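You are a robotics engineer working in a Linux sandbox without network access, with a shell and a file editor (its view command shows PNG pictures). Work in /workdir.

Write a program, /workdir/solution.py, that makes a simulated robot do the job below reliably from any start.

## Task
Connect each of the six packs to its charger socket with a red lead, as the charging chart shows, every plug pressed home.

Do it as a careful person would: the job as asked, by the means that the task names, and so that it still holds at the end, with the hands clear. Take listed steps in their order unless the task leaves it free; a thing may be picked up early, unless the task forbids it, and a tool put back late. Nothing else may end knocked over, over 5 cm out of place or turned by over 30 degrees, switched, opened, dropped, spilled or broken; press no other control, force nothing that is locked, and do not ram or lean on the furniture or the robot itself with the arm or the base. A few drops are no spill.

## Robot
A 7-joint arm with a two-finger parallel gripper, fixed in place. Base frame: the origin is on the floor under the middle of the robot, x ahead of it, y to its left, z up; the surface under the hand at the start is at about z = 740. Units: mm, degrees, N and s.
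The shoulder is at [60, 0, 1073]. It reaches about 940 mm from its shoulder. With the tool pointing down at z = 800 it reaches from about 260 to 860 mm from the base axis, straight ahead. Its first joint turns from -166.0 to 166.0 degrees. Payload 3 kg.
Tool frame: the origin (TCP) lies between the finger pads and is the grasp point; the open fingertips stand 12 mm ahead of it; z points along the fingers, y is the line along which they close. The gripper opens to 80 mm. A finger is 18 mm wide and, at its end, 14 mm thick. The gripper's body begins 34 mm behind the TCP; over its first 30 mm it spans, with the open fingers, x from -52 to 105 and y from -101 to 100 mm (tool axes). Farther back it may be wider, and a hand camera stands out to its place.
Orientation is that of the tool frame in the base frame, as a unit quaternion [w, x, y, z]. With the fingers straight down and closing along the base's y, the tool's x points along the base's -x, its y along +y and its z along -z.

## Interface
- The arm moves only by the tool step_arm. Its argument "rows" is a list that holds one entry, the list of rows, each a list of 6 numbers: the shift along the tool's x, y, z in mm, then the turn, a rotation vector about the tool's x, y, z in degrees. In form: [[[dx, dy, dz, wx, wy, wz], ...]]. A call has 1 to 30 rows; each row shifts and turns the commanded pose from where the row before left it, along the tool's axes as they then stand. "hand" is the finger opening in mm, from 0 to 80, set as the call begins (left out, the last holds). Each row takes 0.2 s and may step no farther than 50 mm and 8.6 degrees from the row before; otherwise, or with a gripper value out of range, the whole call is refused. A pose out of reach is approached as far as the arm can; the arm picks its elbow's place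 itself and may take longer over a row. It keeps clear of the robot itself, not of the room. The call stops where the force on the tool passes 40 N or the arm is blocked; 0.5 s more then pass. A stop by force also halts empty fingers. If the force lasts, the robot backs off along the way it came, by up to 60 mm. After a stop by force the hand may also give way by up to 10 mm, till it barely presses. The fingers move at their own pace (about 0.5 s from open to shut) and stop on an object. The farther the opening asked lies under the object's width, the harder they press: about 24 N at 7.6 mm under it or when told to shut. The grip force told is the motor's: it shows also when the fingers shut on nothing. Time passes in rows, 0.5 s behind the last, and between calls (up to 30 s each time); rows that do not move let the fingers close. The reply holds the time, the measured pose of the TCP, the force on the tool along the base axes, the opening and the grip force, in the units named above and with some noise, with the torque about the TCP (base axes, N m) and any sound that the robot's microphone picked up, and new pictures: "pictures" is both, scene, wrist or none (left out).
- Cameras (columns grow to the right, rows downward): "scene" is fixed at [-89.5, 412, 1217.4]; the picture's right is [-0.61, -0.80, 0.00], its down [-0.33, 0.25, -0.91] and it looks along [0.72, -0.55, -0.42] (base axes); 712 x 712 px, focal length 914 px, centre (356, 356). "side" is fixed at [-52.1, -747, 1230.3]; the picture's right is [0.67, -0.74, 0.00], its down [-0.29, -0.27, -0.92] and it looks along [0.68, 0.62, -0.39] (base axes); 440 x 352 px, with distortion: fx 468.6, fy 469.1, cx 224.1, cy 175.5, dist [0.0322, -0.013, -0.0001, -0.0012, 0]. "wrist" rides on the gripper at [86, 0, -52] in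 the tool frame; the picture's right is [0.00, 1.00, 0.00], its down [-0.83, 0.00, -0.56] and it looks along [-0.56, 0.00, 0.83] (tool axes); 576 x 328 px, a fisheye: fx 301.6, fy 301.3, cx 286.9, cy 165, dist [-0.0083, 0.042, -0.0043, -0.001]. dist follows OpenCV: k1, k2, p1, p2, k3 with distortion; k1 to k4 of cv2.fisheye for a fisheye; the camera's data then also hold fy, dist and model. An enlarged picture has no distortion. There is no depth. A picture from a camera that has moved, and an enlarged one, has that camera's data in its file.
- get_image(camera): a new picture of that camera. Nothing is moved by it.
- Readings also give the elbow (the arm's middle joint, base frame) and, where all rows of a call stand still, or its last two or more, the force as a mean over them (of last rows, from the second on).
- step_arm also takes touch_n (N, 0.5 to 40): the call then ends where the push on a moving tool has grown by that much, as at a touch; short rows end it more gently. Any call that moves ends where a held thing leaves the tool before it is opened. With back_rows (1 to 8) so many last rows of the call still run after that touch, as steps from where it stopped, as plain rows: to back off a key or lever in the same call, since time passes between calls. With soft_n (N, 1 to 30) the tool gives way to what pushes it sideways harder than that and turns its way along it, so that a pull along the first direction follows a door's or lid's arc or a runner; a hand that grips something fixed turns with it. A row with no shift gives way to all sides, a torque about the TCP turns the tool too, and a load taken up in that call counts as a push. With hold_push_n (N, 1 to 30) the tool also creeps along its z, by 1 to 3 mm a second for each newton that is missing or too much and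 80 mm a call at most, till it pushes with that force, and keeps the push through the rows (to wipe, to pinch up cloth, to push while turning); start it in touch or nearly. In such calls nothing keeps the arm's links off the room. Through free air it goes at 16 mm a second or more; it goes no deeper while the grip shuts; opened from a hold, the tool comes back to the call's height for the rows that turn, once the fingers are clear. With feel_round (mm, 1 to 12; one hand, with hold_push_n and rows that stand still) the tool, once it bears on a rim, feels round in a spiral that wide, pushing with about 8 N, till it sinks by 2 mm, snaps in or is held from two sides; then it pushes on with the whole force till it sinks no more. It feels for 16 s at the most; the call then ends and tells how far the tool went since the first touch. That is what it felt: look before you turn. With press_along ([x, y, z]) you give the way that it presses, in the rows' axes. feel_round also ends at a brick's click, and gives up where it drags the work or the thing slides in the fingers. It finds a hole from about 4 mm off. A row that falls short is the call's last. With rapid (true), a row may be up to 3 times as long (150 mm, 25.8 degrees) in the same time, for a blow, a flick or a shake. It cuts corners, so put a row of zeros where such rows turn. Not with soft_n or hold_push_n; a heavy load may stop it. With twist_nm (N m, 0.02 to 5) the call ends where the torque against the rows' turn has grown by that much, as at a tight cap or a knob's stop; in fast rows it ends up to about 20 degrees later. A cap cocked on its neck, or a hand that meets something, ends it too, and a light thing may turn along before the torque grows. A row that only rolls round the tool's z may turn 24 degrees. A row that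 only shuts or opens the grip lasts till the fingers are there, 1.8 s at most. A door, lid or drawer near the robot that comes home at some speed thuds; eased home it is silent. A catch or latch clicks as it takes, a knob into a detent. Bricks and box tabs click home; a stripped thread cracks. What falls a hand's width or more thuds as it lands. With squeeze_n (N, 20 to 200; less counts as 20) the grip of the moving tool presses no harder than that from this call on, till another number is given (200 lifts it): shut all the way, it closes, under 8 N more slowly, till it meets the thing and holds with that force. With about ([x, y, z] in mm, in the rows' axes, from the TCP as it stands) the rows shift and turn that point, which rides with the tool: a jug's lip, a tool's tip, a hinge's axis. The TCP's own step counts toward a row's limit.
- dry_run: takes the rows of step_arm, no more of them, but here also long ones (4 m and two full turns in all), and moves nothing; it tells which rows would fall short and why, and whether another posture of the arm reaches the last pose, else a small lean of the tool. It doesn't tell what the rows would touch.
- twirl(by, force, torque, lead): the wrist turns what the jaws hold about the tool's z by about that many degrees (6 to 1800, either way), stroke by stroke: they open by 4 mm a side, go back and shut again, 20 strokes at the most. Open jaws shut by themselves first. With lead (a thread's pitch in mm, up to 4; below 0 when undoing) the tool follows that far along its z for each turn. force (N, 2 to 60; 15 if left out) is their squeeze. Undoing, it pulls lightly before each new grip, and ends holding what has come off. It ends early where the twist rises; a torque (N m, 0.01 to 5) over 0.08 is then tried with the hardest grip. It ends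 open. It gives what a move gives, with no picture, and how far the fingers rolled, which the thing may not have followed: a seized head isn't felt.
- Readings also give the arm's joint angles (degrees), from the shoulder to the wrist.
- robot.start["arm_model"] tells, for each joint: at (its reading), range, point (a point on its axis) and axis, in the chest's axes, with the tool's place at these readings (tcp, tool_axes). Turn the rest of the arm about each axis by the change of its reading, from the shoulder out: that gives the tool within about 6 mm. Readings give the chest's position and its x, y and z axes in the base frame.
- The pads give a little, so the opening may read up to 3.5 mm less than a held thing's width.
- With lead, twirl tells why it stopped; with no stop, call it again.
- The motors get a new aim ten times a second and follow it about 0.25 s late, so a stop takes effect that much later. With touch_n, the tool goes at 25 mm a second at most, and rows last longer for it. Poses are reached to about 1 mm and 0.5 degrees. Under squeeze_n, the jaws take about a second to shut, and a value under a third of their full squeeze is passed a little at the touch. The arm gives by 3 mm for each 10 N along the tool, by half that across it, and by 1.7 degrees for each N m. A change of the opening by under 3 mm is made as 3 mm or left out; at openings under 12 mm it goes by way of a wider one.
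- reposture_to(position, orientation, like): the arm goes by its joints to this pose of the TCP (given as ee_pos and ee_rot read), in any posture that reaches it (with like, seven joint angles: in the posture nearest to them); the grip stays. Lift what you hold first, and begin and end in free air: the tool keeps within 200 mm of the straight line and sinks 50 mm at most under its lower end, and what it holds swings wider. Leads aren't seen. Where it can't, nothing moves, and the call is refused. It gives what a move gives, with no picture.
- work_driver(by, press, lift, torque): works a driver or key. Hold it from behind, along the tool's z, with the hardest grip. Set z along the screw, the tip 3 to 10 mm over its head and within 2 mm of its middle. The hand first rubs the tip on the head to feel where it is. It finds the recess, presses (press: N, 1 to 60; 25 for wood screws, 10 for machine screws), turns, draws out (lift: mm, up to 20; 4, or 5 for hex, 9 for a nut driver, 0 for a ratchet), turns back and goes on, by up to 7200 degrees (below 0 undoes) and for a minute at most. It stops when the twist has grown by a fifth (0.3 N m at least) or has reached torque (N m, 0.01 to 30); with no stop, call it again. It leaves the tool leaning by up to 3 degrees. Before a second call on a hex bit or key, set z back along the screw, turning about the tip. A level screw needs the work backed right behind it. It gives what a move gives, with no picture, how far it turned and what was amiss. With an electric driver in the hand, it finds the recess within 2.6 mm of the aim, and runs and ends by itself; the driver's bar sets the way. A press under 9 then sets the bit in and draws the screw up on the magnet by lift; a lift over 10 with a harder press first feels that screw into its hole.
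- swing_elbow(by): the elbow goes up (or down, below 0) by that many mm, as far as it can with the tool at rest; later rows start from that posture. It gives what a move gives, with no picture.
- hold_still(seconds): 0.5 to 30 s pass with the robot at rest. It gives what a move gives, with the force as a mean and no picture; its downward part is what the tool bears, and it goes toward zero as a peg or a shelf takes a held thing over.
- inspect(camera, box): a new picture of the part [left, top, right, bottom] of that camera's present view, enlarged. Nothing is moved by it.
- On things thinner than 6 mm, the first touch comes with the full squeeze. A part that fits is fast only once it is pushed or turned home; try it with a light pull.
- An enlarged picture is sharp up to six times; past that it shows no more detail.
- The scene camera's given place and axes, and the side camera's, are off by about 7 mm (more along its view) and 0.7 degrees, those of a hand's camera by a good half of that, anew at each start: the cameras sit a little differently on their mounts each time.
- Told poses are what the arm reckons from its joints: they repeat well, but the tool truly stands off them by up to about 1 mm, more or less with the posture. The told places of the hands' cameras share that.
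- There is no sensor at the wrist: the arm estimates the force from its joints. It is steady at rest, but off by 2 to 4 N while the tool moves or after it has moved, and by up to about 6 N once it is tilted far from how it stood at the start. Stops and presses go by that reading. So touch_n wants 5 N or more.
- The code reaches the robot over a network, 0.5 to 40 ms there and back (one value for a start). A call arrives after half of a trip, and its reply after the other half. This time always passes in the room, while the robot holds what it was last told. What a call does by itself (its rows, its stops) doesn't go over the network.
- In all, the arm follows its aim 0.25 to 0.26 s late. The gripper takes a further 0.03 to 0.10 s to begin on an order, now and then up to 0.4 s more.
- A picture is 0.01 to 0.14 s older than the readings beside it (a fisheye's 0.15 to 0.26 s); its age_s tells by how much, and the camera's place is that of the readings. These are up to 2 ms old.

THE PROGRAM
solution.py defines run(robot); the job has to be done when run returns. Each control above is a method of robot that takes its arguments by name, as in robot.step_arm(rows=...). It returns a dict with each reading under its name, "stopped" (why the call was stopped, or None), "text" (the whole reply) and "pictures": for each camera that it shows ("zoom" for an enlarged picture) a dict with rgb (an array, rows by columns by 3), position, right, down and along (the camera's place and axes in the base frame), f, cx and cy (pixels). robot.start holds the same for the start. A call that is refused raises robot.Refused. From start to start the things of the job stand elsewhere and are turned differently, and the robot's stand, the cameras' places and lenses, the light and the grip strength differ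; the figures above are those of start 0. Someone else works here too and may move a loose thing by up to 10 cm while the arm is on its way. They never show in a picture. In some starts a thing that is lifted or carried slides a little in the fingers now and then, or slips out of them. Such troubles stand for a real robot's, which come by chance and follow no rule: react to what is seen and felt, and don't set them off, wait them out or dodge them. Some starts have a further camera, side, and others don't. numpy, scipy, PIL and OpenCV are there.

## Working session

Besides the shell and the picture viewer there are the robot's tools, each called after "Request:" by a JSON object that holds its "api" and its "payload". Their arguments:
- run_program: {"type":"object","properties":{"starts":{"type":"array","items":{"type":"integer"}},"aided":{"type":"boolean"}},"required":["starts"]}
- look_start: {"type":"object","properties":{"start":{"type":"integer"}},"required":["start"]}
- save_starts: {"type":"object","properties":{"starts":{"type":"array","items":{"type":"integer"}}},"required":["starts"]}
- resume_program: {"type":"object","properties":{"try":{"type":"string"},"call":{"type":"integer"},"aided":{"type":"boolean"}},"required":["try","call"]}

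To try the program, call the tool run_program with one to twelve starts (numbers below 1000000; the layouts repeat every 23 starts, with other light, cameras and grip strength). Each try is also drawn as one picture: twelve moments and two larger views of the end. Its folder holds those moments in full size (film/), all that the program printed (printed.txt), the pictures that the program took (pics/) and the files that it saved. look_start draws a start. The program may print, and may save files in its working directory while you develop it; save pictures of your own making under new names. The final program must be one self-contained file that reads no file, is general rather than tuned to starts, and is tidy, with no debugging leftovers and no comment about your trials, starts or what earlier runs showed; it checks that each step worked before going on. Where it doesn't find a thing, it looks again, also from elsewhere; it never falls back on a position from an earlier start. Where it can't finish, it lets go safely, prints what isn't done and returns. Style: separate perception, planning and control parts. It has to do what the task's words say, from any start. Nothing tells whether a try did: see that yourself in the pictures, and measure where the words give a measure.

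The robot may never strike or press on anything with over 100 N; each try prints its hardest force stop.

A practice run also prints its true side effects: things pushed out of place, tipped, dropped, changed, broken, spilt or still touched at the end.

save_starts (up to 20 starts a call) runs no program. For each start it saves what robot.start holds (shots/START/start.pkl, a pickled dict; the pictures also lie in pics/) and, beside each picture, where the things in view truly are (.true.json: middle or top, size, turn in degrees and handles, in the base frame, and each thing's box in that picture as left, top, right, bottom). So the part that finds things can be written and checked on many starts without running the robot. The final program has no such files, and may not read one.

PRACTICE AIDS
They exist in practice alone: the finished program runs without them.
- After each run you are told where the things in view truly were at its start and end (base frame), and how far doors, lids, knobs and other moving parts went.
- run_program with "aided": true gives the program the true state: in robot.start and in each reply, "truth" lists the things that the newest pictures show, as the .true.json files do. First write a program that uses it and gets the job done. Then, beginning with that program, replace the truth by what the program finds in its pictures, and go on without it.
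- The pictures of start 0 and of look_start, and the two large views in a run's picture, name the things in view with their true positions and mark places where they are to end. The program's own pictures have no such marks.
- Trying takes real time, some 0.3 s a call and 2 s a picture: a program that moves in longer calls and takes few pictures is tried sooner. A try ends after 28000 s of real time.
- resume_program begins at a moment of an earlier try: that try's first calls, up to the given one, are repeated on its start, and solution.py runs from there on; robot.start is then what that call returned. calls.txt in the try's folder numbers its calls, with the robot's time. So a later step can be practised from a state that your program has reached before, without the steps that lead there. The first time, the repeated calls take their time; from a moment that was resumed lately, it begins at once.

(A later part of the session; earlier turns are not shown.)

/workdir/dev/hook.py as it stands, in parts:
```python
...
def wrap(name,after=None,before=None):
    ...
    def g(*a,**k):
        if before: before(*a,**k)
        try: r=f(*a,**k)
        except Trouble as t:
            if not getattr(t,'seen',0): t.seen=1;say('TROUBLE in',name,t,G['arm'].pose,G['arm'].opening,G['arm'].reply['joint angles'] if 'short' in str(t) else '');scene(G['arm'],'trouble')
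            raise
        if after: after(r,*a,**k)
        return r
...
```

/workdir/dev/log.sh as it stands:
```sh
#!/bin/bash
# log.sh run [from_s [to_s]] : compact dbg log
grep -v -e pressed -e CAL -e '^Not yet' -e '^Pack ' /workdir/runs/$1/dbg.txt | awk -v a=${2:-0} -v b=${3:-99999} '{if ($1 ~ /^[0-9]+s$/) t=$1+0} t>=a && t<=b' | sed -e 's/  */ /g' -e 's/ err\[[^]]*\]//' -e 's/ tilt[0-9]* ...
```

Request:
{"api": "run_program", "payload": {"starts": [69,71,73,74,75,76,77,80,81,84,86,87], "aided": true}}

```text
start 69: the program ran to its end; ended at 3576 s after 2338 calls; force stops 2, the hardest at 40 N; side effects: none; picture: runs/053_start69/film.png
truly, at the start (base frame, mm): charging lead middle [659.0, 33.0, 754.0]; yellow plug middle [756.0, 3.0, 745.0], turned -104.0 degrees; yellow plug middle [556.0, 52.0, 745.0], turned -104.0 degrees; charging lead middle [640.0, 85.0, 743.0]; yellow plug middle [741.0, 65.0, 745.0], turned -101.0 degrees; yellow plug middle [539.0, 105.0, 745.0], turned -101.0 degrees; charging lead middle [550.0, 155.0, 743.0]; yellow plug middle [652.0, 168.0, 745.0], turned -83.0 degrees; yellow plug middle [447.0, 143.0, 745.0], turned -83.0 degrees; charging lead middle [697.0, -328.0, 744.0]; yellow plug middle [799.0, -318.0, 745.0], turned -85.0 degrees; yellow plug middle [594.0, -335.0, 745.0], turned -85.0 degrees; charging lead middle [562.0, -371.0, 743.0]; yellow plug middle [660.0, -405.0, 745.0], turned -109.0 degrees; yellow plug middle [465.0, -336.0, 745.0], turned -109.0 degrees; charging lead middle [629.0, -461.0, 743.0]
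truly, at the end (base frame, mm): charging lead middle [414.0, -107.0, 762.0]; yellow plug middle [435.0, -124.0, 749.0], turned -76.0 degrees; yellow plug middle [390.0, -44.0, 750.0], turned 166.0 degrees; charging lead middle [640.0, 85.0, 743.0]; yellow plug middle [741.0, 65.0, 745.0], turned -101.0 degrees; yellow plug middle [539.0, 105.0, 745.0], turned -101.0 degrees; charging lead middle [550.0, 155.0, 743.0]; yellow plug middle [652.0, 168.0, 745.0], turned -83.0 degrees; yellow plug middle [447.0, 143.0, 745.0], turned -83.0 degrees; charging lead middle [582.0, -161.0, 832.0]; yellow plug middle [616.0, -218.0, 802.0], turned 1.0 degrees; yellow plug middle [519.0, -118.0, 784.0], turned -179.0 degrees; charging lead middle [582.0, -127.0, 827.0]; yellow plug middle [616.0, -69.0, 802.0], turned 0.0 degrees; yellow plug middle [519.0, -168.0, 784.0], turned 180.0 degrees; charging lead middle [629.0, -461.0, 743.0]
980s Not yet: no lead could be laid out.
1057s Not yet: the fingers did not shut on what they were meant to.
1229s Not yet: the arm was stopped on its way (it fell short).
1514s Not yet: no lead could be laid out.
1592s Not yet: the arm was stopped on its way (it fell short).
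1618s Not yet: the arm was stopped on its way (it fell short).
1899s Not yet: no lead could be laid out.
2076s Not yet: the fingers did not shut on what they were meant to.
2210s Not yet: the fingers did not shut on what they were meant to.
2495s Not yet: no lead could be laid out.
2674s Not yet: the arm was stopped on its way (it fell short).
2747s Not yet: the arm was stopped on its way (it fell short).
2919s Not yet: the fingers came down on something.
2950s Not yet: the arm was stopped on its way (it fell short).
2978s Not yet: the arm was stopped on its way (it fell short).
3258s Not yet: no lead could be laid out.
3428s Not yet: the arm was stopped on its way (it fell short).
3454s Not yet: the arm was stopped on its way (it fell short).
3570s Not yet: the fingers came down on something.
3576s Pack 1 from the left, charger socket 3: NOT connected.
3576s Pack 2 from the left, charger socket 1: NOT connected.
3576s Pack 5 from the left, charger socket 6: NOT connected.
3576s Pack 6 from the left, charger socket 4: NOT connected.
END 4 {}  p3:0.8/1 p4:0.8/1 c2:0.7/2 c5:0.7/0

start 71: the program ran to its end; ended at 1205 s after 844 calls; force stops 1, the hardest at 40 N; side effects: none; picture: runs/053_start71/film.png
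truly, at the start (base frame, mm): charging lead middle [659.0, 98.0, 743.0]; yellow plug middle [762.0, 89.0, 745.0], turned -95.0 degrees; yellow plug middle [557.0, 106.0, 745.0], turned -95.0 degrees; charging lead middle [676.0, 155.0, 743.0]; yellow plug middle [779.0, 153.0, 745.0], turned -91.0 degrees; yellow plug middle [573.0, 157.0, 745.0], turned -91.0 degrees; charging lead middle [538.0, 191.0, 743.0]; yellow plug middle [638.0, 166.0, 745.0], turned -104.0 degrees; yellow plug middle [438.0, 216.0, 745.0], turned -104.0 degrees; charging lead middle [675.0, -265.0, 747.0]; yellow plug middle [564.0, -281.0, 745.0], turned -76.0 degrees; charging lead middle [697.0, -323.0, 743.0]; yellow plug middle [799.0, -309.0, 745.0], turned -82.0 degrees; yellow plug middle [595.0, -338.0, 745.0], turned -82.0 degrees; charging lead middle [567.0, -390.0, 743.0]; yellow plug middle [669.0, -403.0, 745.0], turned -97.0 degrees
truly, at the end (base frame, mm): charging lead middle [633.0, -109.0, 827.0]; yellow plug middle [667.0, -168.0, 802.0], turned -179.0 degrees; yellow plug middle [569.0, -68.0, 784.0], turned 1.0 degrees; charging lead middle [633.0, -10.0, 828.0]; yellow plug middle [666.0, -68.0, 802.0], turned -180.0 degrees; yellow plug middle [569.0, 32.0, 784.0], turned 1.0 degrees; charging lead middle [624.0, -13.0, 826.0]; yellow plug middle [569.0, -18.0, 784.0], turned 180.0 degrees; yellow plug middle [667.0, 32.0, 802.0], turned 179.0 degrees; charging lead middle [633.0, -173.0, 831.0]; yellow plug middle [570.0, -168.0, 784.0], turned 0.0 degrees; yellow plug middle [667.0, -218.0, 802.0], turned 1.0 degrees; charging lead middle [630.0, -78.0, 834.0]; yellow plug middle [569.0, -118.0, 784.0], turned 0.0 degrees; yellow plug middle [667.0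, -18.0, 802.0], turned -180.0 degrees; charging lead middle [629.0, -178.0, 835.0]
934s Not yet: the arm was stopped on its way (it fell short).
947s Not yet: the arm was stopped on its way (it fell short).
END 12 {}  p1:-0.1/1 p2:-0.1/0 p3:-0.1/1 p4:-0.1/1 p5:-0.1/2 c1:-0.2/1 c2:-0.2/0 c3:-0.2/1 c5:-0.2/2 c6:-0.2/1

start 73: the program ran to its end; ended at 1186 s after 823 calls; force stops 0; side effects: none; picture: runs/053_start73/film.png
truly, at the start (base frame, mm): charging lead middle [650.0, 91.0, 743.0]; yellow plug middle [747.0, 75.0, 745.0], turned -93.0 degrees; yellow plug middle [542.0, 85.0, 745.0], turned -93.0 degrees; charging lead middle [674.0, 141.0, 743.0]; yellow plug middle [776.0, 135.0, 745.0], turned -93.0 degrees; yellow plug middle [571.0, 147.0, 745.0], turned -93.0 degrees; charging lead middle [692.0, 180.0, 743.0]; yellow plug middle [795.0, 172.0, 745.0], turned -94.0 degrees; yellow plug middle [589.0, 188.0, 745.0], turned -94.0 degrees; charging lead middle [632.0, -296.0, 745.0]; yellow plug middle [736.0, -313.0, 746.0], turned -102.0 degrees; yellow plug middle [530.0, -289.0, 745.0], turned -93.0 degrees; charging lead middle [674.0, -307.0, 744.0]; yellow plug middle [770.0, -337.0, 745.0], turned -104.0 degrees; yellow plug middle [579.0, -268.0, 750.0], turned -113.0 degrees; charging lead middle [651.0, -408.0, 743.0]
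truly, at the end (base frame, mm): charging lead middle [610.0, 11.0, 844.0]; yellow plug middle [666.0, 32.0, 802.0], turned 0.0 degrees; yellow plug middle [569.0, -18.0, 784.0], turned 0.0 degrees; charging lead middle [631.0, -108.0, 833.0]; yellow plug middle [667.0, -168.0, 802.0], turned 180.0 degrees; yellow plug middle [569.0, -68.0, 784.0], turned 1.0 degrees; charging lead middle [629.0, -8.0, 835.0]; yellow plug middle [667.0, -68.0, 802.0], turned -180.0 degrees; yellow plug middle [569.0, 32.0, 784.0], turned 1.0 degrees; charging lead middle [632.0, -77.0, 828.0]; yellow plug middle [569.0, -118.0, 784.0], turned -1.0 degrees; yellow plug middle [666.0, -19.0, 802.0], turned 179.0 degrees; charging lead middle [634.0, -177.0, 828.0]; yellow plug middle [667.0, -118.0, 802.0], turned 0.0 degrees; yellow plug middle [569.0, -218.0, 784.0], turned 180.0 degrees; charging lead middle [625.0, -176.0, 827.0]
END 12 {}  p1:0.1/1 p2:0.1/1 p3:0.1/1 p4:0.1/1 p6:0.1/1 c1:-0.0/1 c2:-0.0/2 c3:-0.0/0 c4:-0.0/1 c5:-0.0/0

start 74: the program ran to its end; ended at 1719 s after 1168 calls; force stops 0; side effects: none; picture: runs/053_start74/film.png
truly, at the start (base frame, mm): charging lead middle [591.0, 157.0, 743.0]; yellow plug middle [694.0, 150.0, 745.0], turned -94.0 degrees; yellow plug middle [488.0, 163.0, 745.0], turned -94.0 degrees; charging lead middle [655.0, 230.0, 743.0]; yellow plug middle [744.0, 291.0, 745.0], turned -61.0 degrees; yellow plug middle [565.0, 190.0, 745.0], turned -61.0 degrees; charging lead middle [548.0, 244.0, 743.0]; yellow plug middle [647.0, 270.0, 745.0], turned -75.0 degrees; yellow plug middle [448.0, 218.0, 745.0], turned -75.0 degrees; charging lead middle [613.0, -236.0, 745.0]; yellow plug middle [708.0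, -218.0, 745.0], turned -89.0 degrees; yellow plug middle [502.0, -225.0, 745.0], turned -88.0 degrees; charging lead middle [688.0, -264.0, 744.0]; yellow plug middle [791.0, -271.0, 745.0], turned -93.0 degrees; yellow plug middle [585.0, -257.0, 746.0], turned -94.0 degrees; charging lead middle [601.0, -357.0, 743.0]
truly, at the end (base frame, mm): charging lead middle [582.0, -59.0, 828.0]; yellow plug middle [616.0, -118.0, 802.0], turned -179.0 degrees; yellow plug middle [519.0, -18.0, 784.0], turned 1.0 degrees; charging lead middle [572.0, 29.0, 824.0]; yellow plug middle [617.0, 81.0, 802.0], turned -1.0 degrees; yellow plug middle [519.0, 32.0, 784.0], turned -1.0 degrees; charging lead middle [580.0, 36.0, 828.0]; yellow plug middle [617.0, -18.0, 802.0], turned -180.0 degrees; yellow plug middle [519.0, 81.0, 784.0], turned 1.0 degrees; charging lead middle [576.0, -129.0, 836.0]; yellow plug middle [519.0, -168.0, 784.0], turned 0.0 degrees; yellow plug middle [616.0, -68.0, 802.0], turned -180.0 degrees; charging lead middle [581.0, -27.0, 834.0]; yellow plug middle [520.0, -68.0, 784.0], turned -2.0 degrees; yellow plug middle [617.0, 32.0, 802.0], turned 180.0 degrees; charging lead middle [568.0, -133.0, 844.0]
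668s Not yet: the arm was stopped on its way (it fell short).
714s Not yet: the arm was stopped on its way (stopped in row 2: the held thing left the tool; the commanded pose is now the measured one).
785s Not yet: the arm was stopped on its way (it fell short).
833s Not yet: the arm was stopped on its way (it fell short).
969s Not yet: the arm was stopped on its way (it fell short).
1132s Not yet: the arm was stopped on its way (it fell short).
END 12 {}  p1:0.0/1 p2:0.0/1 p3:0.0/1 p4:0.0/3 p6:0.0/1 c1:-0.1/4 c2:-0.1/1 c3:-0.1/1 c4:-0.1/1 c5:-0.1/2

start 75: the program ran to its end; ended at 2298 s after 1565 calls; force stops 3, the hardest at 40 N; side effects: none; picture: runs/053_start75/film.png
truly, at the start (base frame, mm): charging lead middle [592.0, 192.0, 743.0]; yellow plug middle [691.0, 178.0, 745.0], turned -94.0 degrees; yellow plug middle [485.0, 192.0, 745.0], turned -94.0 degrees; charging lead middle [599.0, 235.0, 743.0]; yellow plug middle [702.0, 242.0, 745.0], turned -86.0 degrees; yellow plug middle [497.0, 228.0, 745.0], turned -86.0 degrees; charging lead middle [713.0, 334.0, 743.0]; yellow plug middle [814.0, 354.0, 745.0], turned -79.0 degrees; yellow plug middle [612.0, 314.0, 745.0], turned -79.0 degrees; charging lead middle [562.0, -214.0, 744.0]; yellow plug middle [665.0, -230.0, 749.0], turned -102.0 degrees; yellow plug middle [459.0, -208.0, 745.0], turned -92.0 degrees; charging lead middle [624.0, -232.0, 744.0]; yellow plug middle [727.0, -217.0, 745.0], turned -83.0 degrees; yellow plug middle [520.0, -245.0, 746.0], turned -84.0 degrees; charging lead middle [616.0, -324.0, 743.0]
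truly, at the end (base frame, mm): charging lead middle [582.0, -12.0, 828.0]; yellow plug middle [616.0, -68.0, 802.0], turned 180.0 degrees; yellow plug middle [519.0, 32.0, 784.0], turned 0.0 degrees; charging lead middle [580.0, 91.0, 830.0]; yellow plug middle [617.0, 32.0, 802.0], turned -180.0 degrees; yellow plug middle [519.0, 132.0, 784.0], turned 1.0 degrees; charging lead middle [568.0, 96.0, 843.0]; yellow plug middle [617.0, 132.0, 802.0], turned 0.0 degrees; yellow plug middle [519.0, 82.0, 784.0], turned 0.0 degrees; charging lead middle [581.0, 20.0, 834.0]; yellow plug middle [616.0, 82.0, 802.0], turned 1.0 degrees; yellow plug middle [520.0, -18.0, 784.0], turned 179.0 degrees; charging lead middle [390.0, 27.0, 748.0]; yellow plug middle [355.0, -40.0, 749.0], turned 41.0 degrees; yellow plug middle [478.0, 49.0, 745.0], turned -87.0 degrees; charging lead middle [616.0, -324.0, 743.0]
1061s Not yet: no lead could be laid out.
1282s Not yet: no lead could be laid out.
1422s Not yet: the fingers came down on something.
1444s Not yet: the fingers came down on something.
1462s Not yet: the hand has no room at the free end of a lead.
1478s Not yet: the hand has no room at the free end of a lead.
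1494s Not yet: the hand has no room at the free end of a lead.
1509s Not yet: the hand has no room at the free end of a lead.
1658s Not yet: no lead could be laid out.
1756s Not yet: no lead could be laid out.
1854s Not yet: no lead could be laid out.
1970s Not yet: the arm was stopped on its way (it fell short).
2046s Not yet: the arm was stopped on its way (it fell short).
2136s Not yet: the arm was stopped on its way (it fell short).
2168s Not yet: the arm was stopped on its way (it fell short).
2252s Not yet: the arm was stopped on its way (it fell short).
2288s Not yet: the arm was stopped on its way (it fell short).
2298s Pack 5 from the left, charger socket 6: NOT connected.
2298s Pack 6 from the left, charger socket 4: NOT connected.
END 8 {}  p1:0.6/1 p2:0.6/1 p3:0.6/1 p4:0.6/1 c1:0.6/1 c2:0.6/0 c3:0.6/2 c5:0.6/0

start 76: the program ran to its end; ended at 1106 s after 795 calls; force stops 0; side effects: none; picture: runs/053_start76/film.png
truly, at the start (base frame, mm): charging lead middle [692.0, 190.0, 744.0]; yellow plug middle [792.0, 170.0, 745.0], turned -100.0 degrees; yellow plug middle [589.0, 205.0, 745.0], turned -100.0 degrees; charging lead middle [613.0, 277.0, 743.0]; yellow plug middle [716.0, 268.0, 745.0], turned -95.0 degrees; yellow plug middle [511.0, 287.0, 745.0], turned -95.0 degrees; charging lead middle [692.0, 332.0, 743.0]; yellow plug middle [794.0, 320.0, 745.0], turned -97.0 degrees; yellow plug middle [590.0, 345.0, 745.0], turned -97.0 degrees; charging lead middle [671.0, -181.0, 743.0]; yellow plug middle [774.0, -168.0, 745.0], turned -82.0 degrees; yellow plug middle [569.0, -195.0, 745.0], turned -82.0 degrees; charging lead middle [749.0, -282.0, 743.0]; yellow plug middle [849.0, -260.0, 745.0], turned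 -78.0 degrees; yellow plug middle [648.0, -304.0, 745.0], turned -78.0 degrees; charging lead middle [619.0, -290.0, 743.0]
truly, at the end (base frame, mm): charging lead middle [633.0, -9.0, 828.0]; yellow plug middle [569.0, 32.0, 784.0], turned -179.0 degrees; yellow plug middle [666.0, -68.0, 802.0], turned 1.0 degrees; charging lead middle [631.0, 91.0, 830.0]; yellow plug middle [667.0, 33.0, 802.0], turned -179.0 degrees; yellow plug middle [569.0, 132.0, 784.0], turned 1.0 degrees; charging lead middle [620.0, 90.0, 836.0]; yellow plug middle [667.0, 132.0, 802.0], turned -1.0 degrees; yellow plug middle [569.0, 82.0, 784.0], turned -1.0 degrees; charging lead middle [630.0, 22.0, 835.0]; yellow plug middle [570.0, -18.0, 784.0], turned -1.0 degrees; yellow plug middle [666.0, 82.0, 802.0], turned 179.0 degrees; charging lead middle [618.0, -81.0, 842.0]; yellow plug middle [569.0, -68.0, 784.0], turned 1.0 degrees; yellow plug middle [667.0, -118.0, 802.0], turned 1.0 degrees; charging lead middle [629.0, -78.0, 834.0]
END 12 {}  p1:-0.3/1 p2:-0.3/1 p3:-0.3/1 p4:-0.3/1 p5:-0.3/1 c1:-0.5/1 c2:-0.5/0 c3:-0.5/2 c5:-0.5/1 c6:-0.5/1

start 77: the program ran to its end; ended at 4005 s after 2411 calls; force stops 3, the hardest at 40 N; side effects: none; picture: runs/053_start77/film.png
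truly, at the start (base frame, mm): charging lead middle [612.0, 87.0, 743.0]; yellow plug middle [707.0, 67.0, 745.0], turned -93.0 degrees; yellow plug middle [502.0, 80.0, 745.0], turned -93.0 degrees; charging lead middle [624.0, 141.0, 743.0]; yellow plug middle [727.0, 145.0, 745.0], turned -88.0 degrees; yellow plug middle [521.0, 137.0, 745.0], turned -88.0 degrees; charging lead middle [486.0, 179.0, 743.0]; yellow plug middle [589.0, 166.0, 745.0], turned -97.0 degrees; yellow plug middle [384.0, 192.0, 745.0], turned -97.0 degrees; charging lead middle [675.0, -265.0, 744.0]; yellow plug middle [769.0, -234.0, 745.0], turned -82.0 degrees; yellow plug middle [564.0, -261.0, 745.0], turned -82.0 degrees; charging lead middle [677.0, -299.0, 743.0]; yellow plug middle [779.0, -282.0, 745.0], turned -81.0 degrees; yellow plug middle [575.0, -315.0, 745.0], turned -81.0 degrees; charging lead middle [604.0, -363.0, 743.0]
truly, at the end (base frame, mm): charging lead middle [567.0, -107.0, 838.0]; yellow plug middle [519.0, -69.0, 784.0], turned -179.0 degrees; yellow plug middle [617.0, -167.0, 802.0], turned 0.0 degrees; charging lead middle [581.0, -8.0, 832.0]; yellow plug middle [616.0, -68.0, 802.0], turned -180.0 degrees; yellow plug middle [519.0, 32.0, 784.0], turned 1.0 degrees; charging lead middle [568.0, -3.0, 843.0]; yellow plug middle [617.0, 32.0, 802.0], turned 0.0 degrees; yellow plug middle [519.0, -18.0, 784.0], turned 0.0 degrees; charging lead middle [408.0, -145.0, 750.0]; yellow plug middle [472.0, -72.0, 750.0], turned -79.0 degrees; yellow plug middle [393.0, -218.0, 745.0], turned 62.0 degrees; charging lead middle [677.0, -299.0, 743.0]; yellow plug middle [779.0, -282.0, 745.0], turned -81.0 degrees; yellow plug middle [575.0, -315.0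, 745.0], turned -81.0 degrees; charging lead middle [604.0, -363.0, 743.0]
853s Not yet: the plug in the hand is not seen clearly.
897s Not yet: the fingers did not shut on what they were meant to.
924s Not yet: the free end of a lead is not to be seen.
946s Not yet: the free end of a lead is not to be seen.
976s Not yet: the hand has no room at the free end of a lead.
1006s Not yet: the hand has no room at the free end of a lead.
1322s Not yet: no lead could be laid out.
1564s Not yet: no lead could be laid out.
1808s Not yet: no lead could be laid out.
2052s Not yet: no lead could be laid out.
2293s Not yet: no lead could be laid out.
2534s Not yet: no lead could be laid out.
2770s Not yet: no lead could be laid out.
3013s Not yet: no lead could be laid out.
3252s Not yet: no lead could be laid out.
3492s Not yet: no lead could be laid out.
3726s Not yet: no lead could be laid out.
3970s Not yet: no lead could be laid out.
3994s Not yet: the fingers did not shut on what they were meant to.
4005s Pack 3 from the left, charger socket 5: connected, but a plug is NOT seen to be home.
4005s Pack 4 from the left, charger socket 2: NOT connected.
4005s Pack 5 from the left, charger socket 6: NOT connected.
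4005s Pack 6 from the left, charger socket 4: NOT connected.
END 6 {10: array([-4. ,  3. ,  1.5])}  p1:-0.3/1 p2:-0.3/0 p3:-0.3/1 c1:-0.4/0 c3:-0.4/2 c5:-0.4/3

start 80: the program ran to its end; ended at 1606 s after 1172 calls; force stops 4, the hardest at 40 N; side effects: none; picture: runs/053_start80/film.png
truly, at the start (base frame, mm): charging lead middle [698.0, 170.0, 746.0]; yellow plug middle [786.0, 124.0, 745.0], turned -107.0 degrees; yellow plug middle [589.0, 185.0, 745.0], turned -107.0 degrees; charging lead middle [603.0, 273.0, 743.0]; yellow plug middle [706.0, 284.0, 745.0], turned -84.0 degrees; yellow plug middle [501.0, 262.0, 745.0], turned -84.0 degrees; charging lead middle [707.0, 336.0, 743.0]; yellow plug middle [809.0, 345.0, 745.0], turned -85.0 degrees; yellow plug middle [604.0, 328.0, 745.0], turned -85.0 degrees; charging lead middle [603.0, -201.0, 744.0]; yellow plug middle [706.0, -188.0, 746.0], turned -83.0 degrees; yellow plug middle [500.0, -213.0, 745.0], turned -84.0 degrees; charging lead middle [663.0, -227.0, 744.0]; yellow plug middle [766.0, -232.0, 745.0], turned -92.0 degrees; yellow plug middle [559.0, -217.0, 746.0], turned -97.0 degrees; charging lead middle [638.0, -289.0, 743.0]
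truly, at the end (base frame, mm): charging lead middle [641.0, 85.0, 820.0]; yellow plug middle [569.0, 82.0, 784.0], turned 180.0 degrees; yellow plug middle [667.0, 131.0, 802.0], turned -179.0 degrees; charging lead middle [634.0, 91.0, 825.0]; yellow plug middle [667.0, 33.0, 802.0], turned -179.0 degrees; yellow plug middle [569.0, 131.0, 784.0], turned 1.0 degrees; charging lead middle [707.0, 336.0, 743.0]; yellow plug middle [809.0, 345.0, 745.0], turned -85.0 degrees; yellow plug middle [604.0, 328.0, 745.0], turned -85.0 degrees; charging lead middle [628.0, -17.0, 828.0]; yellow plug middle [666.0, -68.0, 802.0], turned 1.0 degrees; yellow plug middle [569.0, 32.0, 784.0], turned -179.0 degrees; charging lead middle [512.0, -41.0, 793.0]; yellow plug middle [562.0, -115.0, 789.0], turned 4.0 degrees; yellow plug middle [488.0, 12.0, 760.0], turned -22.0 degrees; charging lead middle [630.0, 22.0, 834.0]
357s Not yet: the hand has no room at the free end of a lead.
372s Not yet: the hand has no room at the free end of a lead.
386s Not yet: the hand has no room at the free end of a lead.
401s Not yet: the hand has no room at the free end of a lead.
415s Not yet: the hand has no room at the free end of a lead.
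431s Not yet: the hand has no room at the free end of a lead.
786s Not yet: no lead could be laid out.
1221s Not yet: the fingers did not shut on what they were meant to.
1244s Not yet: the fingers did not shut on what they were meant to.
1274s Not yet: a plug is not seen clearly where it was.
1484s Not yet: the fingers came down on something.
1531s Not yet: the plug in the hand is not seen clearly.
1583s Not yet: the free end of a lead is not to be seen.
1602s Not yet: the free end of a lead is not to be seen.
1606s Pack 5 from the left, charger socket 6: NOT connected.
1606s Pack 6 from the left, charger socket 4: NOT connected.
END 9 {5: None}  p1:0.8/1 p2:0.8/0 p3:0.8/1 p6:5.8/27 c1:0.9/4 c3:0.9/3 c5:0.9/1

start 81: the program ran to its end; ended at 1168 s after 825 calls; force stops 2, the hardest at 40 N; side effects: none; picture: runs/053_start81/film.png
truly, at the start (base frame, mm): charging lead middle [671.0, 0.0, 743.0]; yellow plug middle [773.0, 8.0, 745.0], turned -86.0 degrees; yellow plug middle [568.0, -8.0, 745.0], turned -86.0 degrees; charging lead middle [665.0, 45.0, 743.0]; yellow plug middle [768.0, 43.0, 745.0], turned -91.0 degrees; yellow plug middle [562.0, 47.0, 745.0], turned -91.0 degrees; charging lead middle [636.0, 132.0, 743.0]; yellow plug middle [736.0, 108.0, 745.0], turned -104.0 degrees; yellow plug middle [536.0, 157.0, 745.0], turned -104.0 degrees; charging lead middle [603.0, -420.0, 744.0]; yellow plug middle [706.0, -408.0, 746.0], turned -84.0 degrees; yellow plug middle [500.0, -433.0, 745.0], turned -83.0 degrees; charging lead middle [673.0, -430.0, 744.0]; yellow plug middle [776.0, -431.0, 745.0], turned -90.0 degrees; yellow plug middle [569.0, -428.0, 746.0], turned -92.0 degrees; charging lead middle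 [604.0, -489.0, 743.0]
truly, at the end (base frame, mm): charging lead middle [634.0, -112.0, 824.0]; yellow plug middle [569.0, -69.0, 784.0], turned -179.0 degrees; yellow plug middle [666.0, -168.0, 802.0], turned 1.0 degrees; charging lead middle [631.0, -210.0, 828.0]; yellow plug middle [666.0, -268.0, 802.0], turned -179.0 degrees; yellow plug middle [569.0, -168.0, 784.0], turned 1.0 degrees; charging lead middle [637.0, -114.0, 821.0]; yellow plug middle [569.0, -118.0, 784.0], turned 180.0 degrees; yellow plug middle [667.0, -69.0, 802.0], turned 180.0 degrees; charging lead middle [631.0, -178.0, 834.0]; yellow plug middle [569.0, -218.0, 784.0], turned -1.0 degrees; yellow plug middle [666.0, -118.0, 802.0], turned -180.0 degrees; charging lead middle [617.0, -270.0, 839.0]; yellow plug middle [569.0, -318.0, 784.0], turned 0.0 degrees; yellow plug middle [666.0, -218.0, 802.0], turned 0.0 degrees; charging lead middle [616.0, -284.0, 844.0]
END 12 {}  p1:0.5/1 p2:0.5/1 p3:0.5/1 p4:0.5/1 p6:0.5/0 c1:0.4/2 c2:0.4/1 c3:0.4/1 c4:0.4/0 c5:0.4/1

start 84: the program ran to its end; ended at 1352 s after 940 calls; force stops 1, the hardest at 41 N; side effects: none; picture: runs/053_start84/film.png
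truly, at the start (base frame, mm): charging lead middle [603.0, 138.0, 743.0]; yellow plug middle [699.0, 120.0, 745.0], turned -93.0 degrees; yellow plug middle [494.0, 132.0, 745.0], turned -93.0 degrees; charging lead middle [550.0, 210.0, 743.0]; yellow plug middle [651.0, 226.0, 745.0], turned -81.0 degrees; yellow plug middle [448.0, 195.0, 745.0], turned -81.0 degrees; charging lead middle [576.0, 283.0, 743.0]; yellow plug middle [678.0, 285.0, 745.0], turned -89.0 degrees; yellow plug middle [472.0, 280.0, 745.0], turned -89.0 degrees; charging lead middle [533.0, -257.0, 747.0]; yellow plug middle [635.0, -246.0, 745.0], turned -84.0 degrees; yellow plug middle [430.0, -266.0, 745.0], turned -84.0 degrees; charging lead middle [648.0, -280.0, 751.0]; yellow plug middle [751.0, -285.0, 745.0], turned -93.0 degrees; yellow plug middle [545.0, -274.0, 745.0], turned -93.0 degrees; charging lead middle [614.0, -347.0, 743.0]
truly, at the end (base frame, mm): charging lead middle [603.0, 138.0, 743.0]; yellow plug middle [699.0, 120.0, 745.0], turned -93.0 degrees; yellow plug middle [494.0, 132.0, 745.0], turned -93.0 degrees; charging lead middle [580.0, -59.0, 834.0]; yellow plug middle [616.0, -118.0, 802.0], turned 179.0 degrees; yellow plug middle [519.0, -18.0, 784.0], turned 1.0 degrees; charging lead middle [575.0, 283.0, 743.0]; yellow plug middle [678.0, 285.0, 745.0], turned -89.0 degrees; yellow plug middle [472.0, 280.0, 745.0], turned -89.0 degrees; charging lead middle [393.0, -172.0, 757.0]; yellow plug middle [359.0, -199.0, 751.0], turned -164.0 degrees; yellow plug middle [347.0, -126.0, 750.0], turned -67.0 degrees; charging lead middle [648.0, -280.0, 751.0]; yellow plug middle [751.0, -285.0, 745.0], turned -93.0 degrees; yellow plug middle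 [545.0, -274.0, 745.0], turned -93.0 degrees; charging lead middle [614.0, -347.0, 743.0]
147s Not yet: the free end of a lead is not to be seen.
171s Not yet: the free end of a lead is not to be seen.
194s Not yet: the free end of a lead is not to be seen.
219s Not yet: the free end of a lead is not to be seen.
243s Not yet: the free end of a lead is not to be seen.
267s Not yet: the free end of a lead is not to be seen.
331s Not yet: the fingers did not shut on what they were meant to.
351s Not yet: the fingers did not shut on what they were meant to.
371s Not yet: the fingers did not shut on what they were meant to.
391s Not yet: the fingers did not shut on what they were meant to.
688s Not yet: the arm was stopped on its way (it fell short).
796s Not yet: the plug has slipped out of the fingers.
896s Not yet: the fingers came down on something.
1056s Not yet: the fingers came down on something.
1102s Not yet: the plug would not stand upright in the fingers.
1129s Not yet: the fingers came down on something.
1151s Not yet: the fingers did not shut on what they were meant to.
1194s Not yet: the plug in the hand is not seen clearly.
1352s Pack 1 from the left, charger socket 3: NOT connected.
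1352s Pack 2 from the left, charger socket 1: NOT connected.
1352s Pack 4 from the left, charger socket 2: NOT connected.
1352s Pack 5 from the left, charger socket 6: NOT connected.
1352s Pack 6 from the left, charger socket 4: NOT connected.
END 2 {}  p3:0.6/0 c5:0.6/0

start 86: the program ran to its end; ended at 1195 s after 823 calls; force stops 0; side effects: none; picture: runs/053_start86/film.png
truly, at the start (base frame, mm): charging lead middle [636.0, 88.0, 743.0]; yellow plug middle [727.0, 49.0, 745.0], turned -102.0 degrees; yellow plug middle [525.0, 93.0, 745.0], turned -102.0 degrees; charging lead middle [629.0, 122.0, 743.0]; yellow plug middle [731.0, 108.0, 745.0], turned -98.0 degrees; yellow plug middle [527.0, 136.0, 745.0], turned -98.0 degrees; charging lead middle [681.0, 205.0, 743.0]; yellow plug middle [784.0, 212.0, 745.0], turned -86.0 degrees; yellow plug middle [578.0, 198.0, 745.0], turned -86.0 degrees; charging lead middle [552.0, -324.0, 748.0]; yellow plug middle [650.0, -313.0, 745.0], turned -87.0 degrees; yellow plug middle [445.0, -325.0, 745.0], turned -87.0 degrees; charging lead middle [608.0, -332.0, 743.0]; yellow plug middle [710.0, -325.0, 745.0], turned -86.0 degrees; yellow plug middle [505.0, -339.0, 745.0], turned -86.0 degrees; charging lead middle [494.0, -357.0, 743.0]
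truly, at the end (base frame, mm): charging lead middle [570.0, -108.0, 836.0]; yellow plug middle [519.0, -68.0, 784.0], turned -179.0 degrees; yellow plug middle [616.0, -168.0, 802.0], turned -2.0 degrees; charging lead middle [584.0, -10.0, 826.0]; yellow plug middle [617.0, -68.0, 802.0], turned 180.0 degrees; yellow plug middle [519.0, 32.0, 784.0], turned 1.0 degrees; charging lead middle [574.0, -11.0, 827.0]; yellow plug middle [617.0, 32.0, 802.0], turned -1.0 degrees; yellow plug middle [519.0, -18.0, 784.0], turned 0.0 degrees; charging lead middle [574.0, -180.0, 839.0]; yellow plug middle [519.0, -218.0, 784.0], turned 0.0 degrees; yellow plug middle [616.0, -119.0, 802.0], turned 179.0 degrees; charging lead middle [567.0, -183.0, 843.0]; yellow plug middle [519.0, -168.0, 784.0], turned 0.0 degrees; yellow plug middle [616.0, -218.0, 802.0], turned 0.0 degrees; charging lead middle [577.0, -81.0, 838.0]
END 12 {}  p1:0.3/1 p2:0.3/0 p3:0.3/1 p5:0.3/0 p6:0.3/1 c1:0.3/1 c3:0.3/1 c4:0.3/2 c5:0.3/1 c6:0.3/0

start 87: the program ran to its end; ended at 1250 s after 882 calls; force stops 2, the hardest at 40 N; side effects: none; picture: runs/053_start87/film.png
truly, at the start (base frame, mm): charging lead middle [617.0, 194.0, 743.0]; yellow plug middle [719.0, 194.0, 745.0], turned -88.0 degrees; yellow plug middle [513.0, 188.0, 745.0], turned -88.0 degrees; charging lead middle [617.0, 235.0, 743.0]; yellow plug middle [720.0, 231.0, 745.0], turned -92.0 degrees; yellow plug middle [514.0, 238.0, 745.0], turned -92.0 degrees; charging lead middle [609.0, 323.0, 743.0]; yellow plug middle [709.0, 348.0, 745.0], turned -76.0 degrees; yellow plug middle [509.0, 298.0, 745.0], turned -76.0 degrees; charging lead middle [587.0, -194.0, 747.0]; yellow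 plug middle [685.0, -182.0, 745.0], turned -90.0 degrees; yellow plug middle [479.0, -181.0, 745.0], turned -90.0 degrees; charging lead middle [642.0, -220.0, 743.0]; yellow plug middle [744.0, -204.0, 745.0], turned -81.0 degrees; yellow plug middle [538.0, -231.0, 745.0], turned -86.0 degrees; charging lead middle [570.0, -286.0, 743.0]
truly, at the end (base frame, mm): charging lead middle [577.0, 95.0, 838.0]; yellow plug middle [519.0, 132.0, 784.0], turned -179.0 degrees; yellow plug middle [616.0, 32.0, 802.0], turned 1.0 degrees; charging lead middle [581.0, -8.0, 833.0]; yellow plug middle [616.0, -68.0, 802.0], turned 180.0 degrees; yellow plug middle [519.0, 32.0, 784.0], turned 1.0 degrees; charging lead middle [568.0, 96.0, 842.0]; yellow plug middle [617.0, 131.0, 802.0], turned 0.0 degrees; yellow plug middle [519.0, 82.0, 784.0], turned 0.0 degrees; charging lead middle [575.0, 23.0, 813.0]; yellow plug middle [519.0, -18.0, 784.0], turned 0.0 degrees; yellow plug middle [617.0, 82.0, 802.0], turned -180.0 degrees; charging lead middle [586.0, -65.0, 817.0]; yellow plug middle [520.0, -68.0, 784.0], turned 1.0 degrees; yellow plug middle [617.0, -117.0, 803.0], turned -1.0 degrees; charging lead middle [582.0, -74.0, 825.0]
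322s Not yet: the plug in the hand is not seen clearly.
END 12 {}  p1:0.5/1 p2:0.5/1 p3:0.5/1 p4:0.5/0 p5:0.5/1 c1:0.3/1 c2:0.3/0 c3:0.3/1 c5:0.3/0 c6:1.3/6
```

```bash
cd /workdir; dev/log.sh 053_start69 300 1260
```

```text
321s plug [-135 -118 5] h-91 p-1 r-179 | 329s pick [-135 -108 15 269 46 0] w 15 d47 d81 d91 d91 pk | 377s PACK 3
388s plug [-73 138 16] h132 p46 r-19 | 396s pick [-73 135 30 146 9 -12] w 15 d50 d74 d84 d86 d87 px d88 pk | 469s CHARGER 5
490s plug [37 195 5] h166 p-1 r1 | 496s STOP pick g stopped in row 4: the force on the tool p[51 189 13 166 1 0] [0 -0 1] 21.4 | 498s pick [52 191 12 166 1 0] w 15
528s plug [-134 -126 5] h-89 p-1 r0 | 537s pick [-134 -116 15 270 46 0] w 16 d42 d84 d92 d91 pk | 583s PACK 1
596s plug [-55 243 15] h127 p40 r-171 | 603s pick [-53 241 29 122 15 0] w 16 d51
609s HEARD ['pop'] go stand_up [-112 154 38 122 -30 -0] d88 d87 pk | 648s CHARGER 3
671s CHECK {} 5 | 682s pick [97 25 71 270 0 0] w 18
687s HEARD ['pop'] go unplug [97 25 270 270 0 -0]
687s UNPLUGGED ['pop']
721s CHECK {} 4
736s plug [-135 37 13] h127 p14 r109 | 743s pick [-129 31 19 127 0 12] w 9
779s plug [-135 -120 13] h-72 p22 r107
784s plug [-134 -119 13] h-73 p22 r116 | 791s pick [-138 -112 20 286 0 12] w 9
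822s plug [-136 -118 14] h-71 p23 r110
827s plug [-136 -118 14] h-71 p22 r110 | 834s pick [-138 -110 21 259 0 0] w 9
865s plug [-140 -119 13] h-70 p22 r111
870s plug [-140 -119 13] h-70 p22 r111 | 877s pick [-143 -111 20 302 0 0] w 9
909s plug [-140 -116 13] h-71 p21 r106
914s plug [-140 -116 13] h-71 p21 r106 | 921s pick [-145 -108 23 252 0 22] w 9
957s plug [-95 20 17] h-54 p47 r18 | 964s pick [-95 19 19 306 0 12] w 16 | 980s !take_loose_lead no lead could be laid 
997s plug [-176 -41 9] h71 p1 r-40
1002s plug [-176 -41 9] h71 p0 r-39 | 1011s pick [-182 -46 21 70 0 -22] w 15
1043s plug [-129 114 10] h83 p3 r-32
1048s plug [-129 114 10] h83 p3 r-34 | 1057s STOP pick g stopped in row 1: the force on the tool p[-135 106 25 82 8 -22] [-0 -0 -1] 9.9 | 1057s !pick the fingers did not sh
1077s plug [-125 114 9] h79 p1 r-35
1083s plug [-125 114 9] h78 p1 r-36 | 1091s pick [-128 118 21 66 0 -22] w 15
1110s STOP rest take_loose_lead it fell short [-124 96 206 [0 -0 -1] 31.6
1126s plug [-129 105 10] h81 p4 r-33
1131s plug [-129 105 10] h81 p4 r-32 | 1140s pick [-135 91 21 87 0 -22] w 15
1158s STOP rest take_loose_lead it fell short [-123 97 207 [-0 -0 -1] 31.6
1176s plug [-129 123 10] h79 p4 r-33
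1181s plug [-129 123 10] h79 p4 r-33 | 1189s pick [-133 126 21 90 0 -22] w 15
1221s plug [-131 104 10] h79 p4 r-33
1226s plug [-131 104 10] h79 p4 r-33
1229s STOP go travel it fell short [-149 102 176 87 -0 -16][0 -0 0] 26.2 | 1229s !pick the arm was stopped on
1248s plug [-131 104 10] h79 p4 r-34
1253s plug [-131 104 10] h79 p4 r-33
```

```bash
cd /workdir; cat dev/front.py; grep -h "fell short" runs/053_start*/dbg.txt | grep -e STOP | awk '{print $3,$4}' | sort | uniq -c; for s in 69 71 74 75 84; do grep -h "TROUBLE.*fell short" runs/053_start$s/dbg.txt | sed -e 's/  */ /g' -e 's/the arm was stopped on its way (it fell short)//' -e 's/TROUBLE in//' | head -5; done
```

```text
"""front.py run:t,t ... : ortho views of the front area with found plugs"""
exec(open('/workdir/dev/lib.py').read())
ims=[]
for spec in sys.argv[1:]:
    run,ts=spec.split(':');L=[l for l in load(run)['log'] if l['tag']=='take_loose_lead']
    for t in ts.split(','):
        l=min(L,key=lambda l:abs(l['t']-float(t)));v=blacked(l)
        im=bgr(ortho(v,-260,0,-220,220));s=''
        for p in [p for p in loose_plugs(v) if p.origin[0]<-30]:
            c=middle_of(p);cv2.circle(im,(int(220-p.origin[1]),int(-p.origin[0])),4,(255,0,0),2)
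            s+=f" | {c[:2].round()} h{heading_of(p.axes[:,0]):.0f} p{pitch_of(p):.0f} b{bend_of(v,p):.0f}"
        print(run,round(l['t']),s)
        cv2.putText(im,f"{run.split('start')[1]} {l['t']:.0f}",(3,250),0,.7,(255,0,0),2);ims.append(im)
mont(ims,'/workdir/v/a.png',4,380)
      1 free_the_hand connect_all
      3 go set_down
      6 go stand_up
     14 go travel
     17 rest take_loose_lead
      6 stand_up g
1229s  pick  [-149.1 102.8 176.1 87.9 -0.2 -16.3] 26.2 [-61.0, -72.1, 76.6, 173.7, 88.8, 64.2, 32.3]
1592s  pick  [-145.9 105. 175.6 86.1 6.3 -17.9] 34.3 [-61.2, -62.3, 71.2, 173.7, 89.0, 59.5, 30.3]
1618s  pick  [-152.9 103.1 176.2 90.7 0.1 -15.3] 26.2 [-61.7, -74.0, 76.3, 173.9, 88.5, 67.6, 29.3]
2674s  pick  [-144.3 130.3 175.4 101.8 0.1 -17.8] 23.5 [-56.3, -66.7, 74.0, 173.8, 89.5, 61.2, 20.5]
2747s  pick  [-152.7 103.5 176.2 90.3 0.3 -15.3] 26.2 [-62.1, -75.4, 76.9, 173.8, 89.2, 69.0, 29.7]
934s  pick  [ 86.1 -244.1 262.1 162.2 28.3 -0.2] 21.6 [-26.9, 63.0, -3.1, 27.0, -2.8, 117.8, -11.8]
947s  pick  [ 90.7 -240.9 257.2 159.5 27.7 0.3] 21.6 [-26.8, 65.0, -3.6, 23.9, -1.2, 118.5, -9.1]
668s  stand_up  [-134.4 110.9 51.4 135.1 -8.8 0.3] 16.0 [163.9, -10.6, -162.8, 161.0, -73.4, 10.0, 118.2]
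785s  stand_up  [-132.2 111.5 50.5 134.9 -8.9 0.2] 16.0 [164.0, -11.0, -163.0, 160.5, -74.0, 10.1, 118.8]
833s  stand_up  [-118.3 119.3 36.2 135.6 -26. -0.1] 16.0 [93.3, -98.6, -111.1, 163.5, -135.3, 105.7, 118.8]
969s  stand_up  [-120.3 116.1 39.2 135.5 -27.2 -0.4] 16.0 [92.5, -98.6, -111.4, 164.6, -136.7, 106.6, 118.5]
1132s  stand_up  [-134.4 110.2 50.6 134.9 -8.5 0.2] 15.8 [163.8, -10.8, -163.2, 160.9, -73.3, 9.7, 117.8]
1970s  measure_plug  [-226.1 -25.3 145.1 116.7 10. 0.4] 79.6 [-68.4, -98.4, 83.7, 173.8, 84.6, 109.1, 1.0]
2046s  lay_out  [-135.1 -47.2 104.1 270. 1.5 15.8] 15.6 [7.7, 3.2, -32.4, 159.2, -113.8, -7.5, 0.2]
2136s  lay_out  [-136. -47. 104.9 270. 0.7 15.7] 15.6 [8.0, 3.1, -33.6, 160.1, -110.0, -8.1, -4.4]
2168s  pick  [-141.4 -48.6 119.9 314.1 1.5 22.2] 26.2 [12.5, -10.5, -15.4, 170.2, 74.7, 12.8, -209.9]
2252s  lay_out  [-136.1 -56.2 95.8 269.8 0.5 16.9] 15.8 [-6.5, 4.0, 11.9, 157.4, 123.4, -3.4, -208.5]
688s  stand_up  [-134.5 110.6 50. 135.1 -8.2 -0.2] 16.2 [164.1, -11.2, -163.9, 160.8, -74.7, 9.1, 118.9]
```

```bash
cd /workdir; dev/log.sh 053_start75 830 1560 | sed -e 's/^[0-9]*s plug \(.*\)$/&/' | awk '!(prev ~ /plug/ && $0 ~ /plug/ && prev !~ /pick/) {print prev} {prev=$0} END{print prev}' | cut -c1-260; python3 dev/front.py 053_start75:880,930,1010,1100,1190,1290 053_start69:735,1000
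```

```text
864s plug [-135 -121 13] h-91 p22 r-90 | 870s pick [-134 -113 20 269 0 0] w 9
905s plug [-135 -118 13] h-90 p22 r-90 | 913s pick [-136 -110 20 300 0 0] w 9
948s plug [-135 -119 14] h-90 p23 r-90 | 954s pick [-134 -111 21 246 0 0] w 9
989s plug [-135 -118 13] h-90 p23 r-90 | 1000s pick [-137 -110 22 270 0 22] w 9
1033s plug [-142 92 4] h88 p-1 r178 | 1040s pick [-142 84 14 87 13 0] w 16 | 1061s !take_loose_lead no lead could be laid 
1079s plug [-126 94 5] h101 p-1 r2 | 1085s STOP pick g stopped in row 1: the force on the tool p[-125 85 14 100 12 0] [-1 0 -0] 16.0 | 1085s pick [-125 86 14 100 13 0] w 16 | 1117s STOP pick g stopped in row 4: the force on the tool p[-136 15 12 277 0 0] [-0 -
1150s plug [-122 3 5] h93 p-0 r-177 | 1157s pick [-122 -5 14 92 12 0] w 16
1174s STOP let_go set_down stopped in row 1: the force on t[-136 -109 14 270 12 -0] [-0 -1 0] 22.2 | 1193s pick [-136 39 12 221 0 0] w 3
1219s plug [-112 -18 5] h100 p1 r5 | 1227s pick [-113 -25 17 100 0 -12] w 16 | 1264s pick [-135 -87 12 73 0 0] w 3 | 1282s !take_loose_lead no lead could be laid 
1297s plug [-140 -109 5] h-92 p-0 r4 | 1304s pick [-139 -93 12 267 0 0] w 16
1334s plug [-135 -126 5] h-91 p-1 r-0 | 1342s pick [-135 -116 15 268 46 0] w 16 d48 d79 d90 d89 pk | 1389s PACK 6
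1415s plug [-31 3 18] h142 p47 r-131 | 1422s !pick the fingers came down 
1439s plug [-32 13 17] h139 p42 r-140 | 1444s !pick the fingers came down 
1509s plug [-32 14 17] h138 p41 r-139 | 1509s !finish_lead the hand has no room a | 1520s pick [-0 -125 53 90 0 0] w 16
1522s HEARD ['pop'] go unplug [0 -125 73 90 -0 0]
1525s UNPLUGGED ['snap', 'snap', 'snap', 'snap', 'snap', 'snap', 'snap', 'snap', 'snap', 'pop']
053_start75 893  | [-136. -122.] h-89 p33 b3
053_start75 935  | [-135. -123.] h-91 p30 b1
053_start75 1025  | [-143.   96.] h86 p-0 b25 | [-128. -120.] h-68 p-0 b33
053_start75 1109  | [-135. -124.] h-91 p-0 b31 | [-88.  88.] h76 p-0 b28
053_start75 1184  | [-111.  101.] h95 p-0 b34 | [-135. -123.] h-90 p-0 b26
053_start75 1289  | [-141. -113.] h-94 p-0 b27 | [-108.  112.] h89 p-0 b27
053_start69 728  | [-137.   40.] h126 p23 b5 | [-129. -118.] h180 p63 b21 | [-74. 287.] h-173 p-0 b27
053_start69 989  | [-175.  -39.] h71 p22 b-8 | [-74. 287.] h-173 p-0 b28
```

View /workdir/v/a.png

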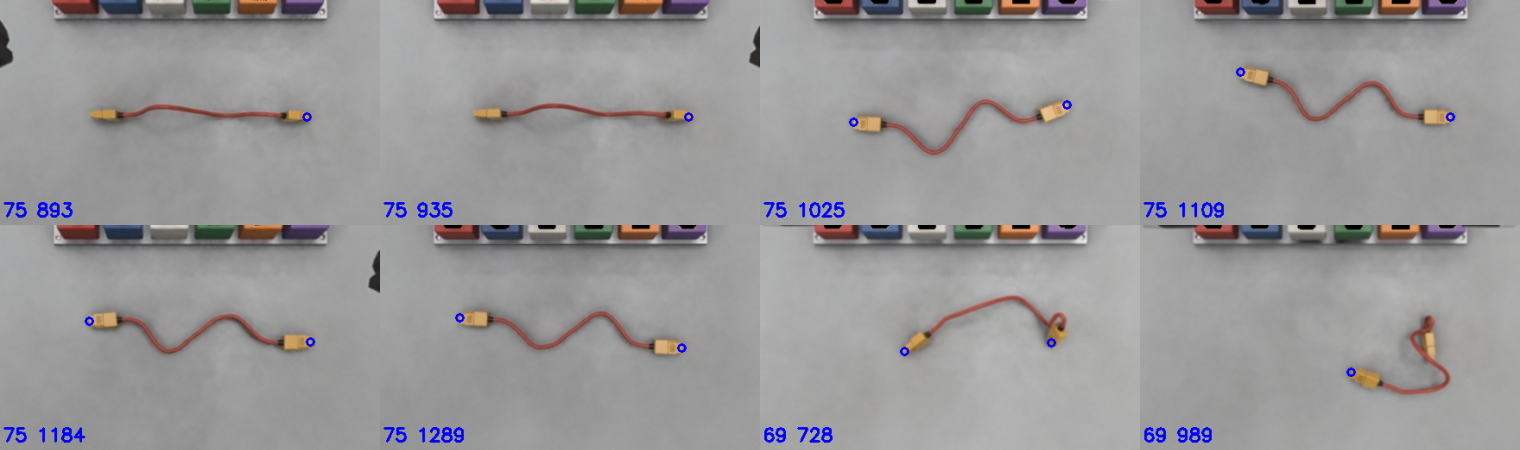

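```bash
cd /workdir; f() { dev/log.sh $1 $2 $3 | awk '!(prev ~ /plug/ && $0 ~ /plug/ && prev !~ /pick/) {print prev} {prev=$0} END{print prev}' | cut -c1-300; }; f 053_start75 740 870; echo; f 053_start77 690 1130; echo; f 053_start80 230 560; f 053_start80 1130 1610
```

```text
 d88 d88 px d88 pk | 788s CHARGER 1
806s plug [46 -180 13] h36 p20 r-91 | 820s pick [39 -186 19 53 0 0] w 9
864s plug [-135 -121 13] h-91 p22 r-90 | 870s pick [-134 -113 20 269 0 0] w 9


 | 696s pick [-135 110 15 91 46 0] w 15 d47 d81 d89 d89 pk | 744s PACK 4 c5:1.6/9
760s plug [75 -173 19] h-71 p49 r-46 | 767s pick [72 -172 32 274 5 12] w 9 d43T d64T d81T d84T d87T d86T px d91T | 843s !measure_held the plug in the hand i
883s plug [60 -155 23] h33 p52 r28 | 897s !pick the fingers did not sh | 924s !finish_lead the free end of a lead | 946s !finish_lead the free end of a lead
1006s plug [65 -124 17] h83 p29 r69 | 1006s !finish_lead the hand has no room a | 1018s pick [-0 -25 53 90 0 0] w 16
1019s HEARD ['pop'] go unplug [-0 -25 73 90 0 0]
1022s UNPLUGGED ['snap', 'snap', 'snap', 'snap', 'snap', 'snap', 'snap', 'pop'] c5:1.6/9
1063s CHECK {10: array([-4 , 3 , 1])} 6 c5:1.6/9 | 1074s pick [93 -71 73 90 0 0] w 16
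1084s RESEAT 10 [-4 3 1] []
1098s plug [-147 35 5] h-171 p-2 r1 | 1105s pick [-138 37 14 189 13 0] w 15


 | 236s CHARGER 5
249s plug [-211 77 5] h139 p-0 r178 | 256s pick [-205 71 14 138 12 0] w 15
287s plug [-135 -117 6] h-92 p-0 r-180 | 296s pick [-134 -108 15 268 46 0] w 15 d48 d77 d88 d88 pk | 344s PACK 1
431s plug [20 178 5] h162 p-1 r2 | 431s !finish_lead the hand has no room a | 443s pick [-0 125 53 270 0 0] w 16
445s HEARD ['pop'] go unplug [-0 125 73 270 -0 -0]
448s UNPLUGGED ['snap', 'snap', 'snap', 'pop']
483s CHECK {} 2
539s plug [-67 255 5] h-175 p-0 r2 | 546s pick [-59 256 14 185 12 0] w 15

 | 1133s pick [-140 81 15 91 46 0] w 15 d42 d88 d88 pk | 1173s PACK 4
1186s plug [-49 -44 15] h177 p31 r-32 | 1194s pick [-41 -45 23 188 0 -12] w 16
1216s plug [95 -10 60] h38 p54 r-37 | 1221s STOP pick g stopped in row 1: the force on the tool p[92 -8 75 73 0 -12] [-0 1 0] 9.8 | 1221s !pick the fingers did not sh
1238s plug [101 -26 63] h55 p32 r-165 | 1244s !pick the fingers did not sh | 1274s !measure_plug a plug is not seen cle
1292s plug [-13 -165 17] h-95 p50 r18  | 1299s pick [-15 -163 31 252 4 12] w 15 d54 d79 d85 d86 pk | 1358s CHARGER 2 c1:0.9/4
1372s plug [-75 -105 10] h-156 p16 r15 | 1380s pick [-67 -101 18 197 0 12] w 15
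1411s plug [-130 -122 6] h-89 p-1 r1 | 1419s pick [-130 -112 15 271 46 0] w 16 d41 d82 d88 d88 pk | 1467s PACK 6 c1:0.9/4
1478s plug [-32 -12 20] h-150 p66 r-83 | 1484s !pick the fingers came down 
1498s plug [-33 -4 20] h-149 p75 r-86 | 1506s pick [-38 -3 34 180 -12 0] w 9 d46T d41T
1526s STOP stand_up g stopped in row 20: the force on the t[-124 -6 31 180 2 0] [0 -1 1] 9.4 | 1531s !measure_held the plug in the hand i
1535s HEARD ['pop'] free_the_hand connect_all [-150 -2 30 180 -0 0]
1563s CHECK {5: None} 9 p6:5.8/27 c1:0.9/4 | 1583s !finish_lead the free end of a lead | 1602s !finish_lead the free end of a lead
END 9 {5: None} p6:5.8/27 c1:0.9/4
```

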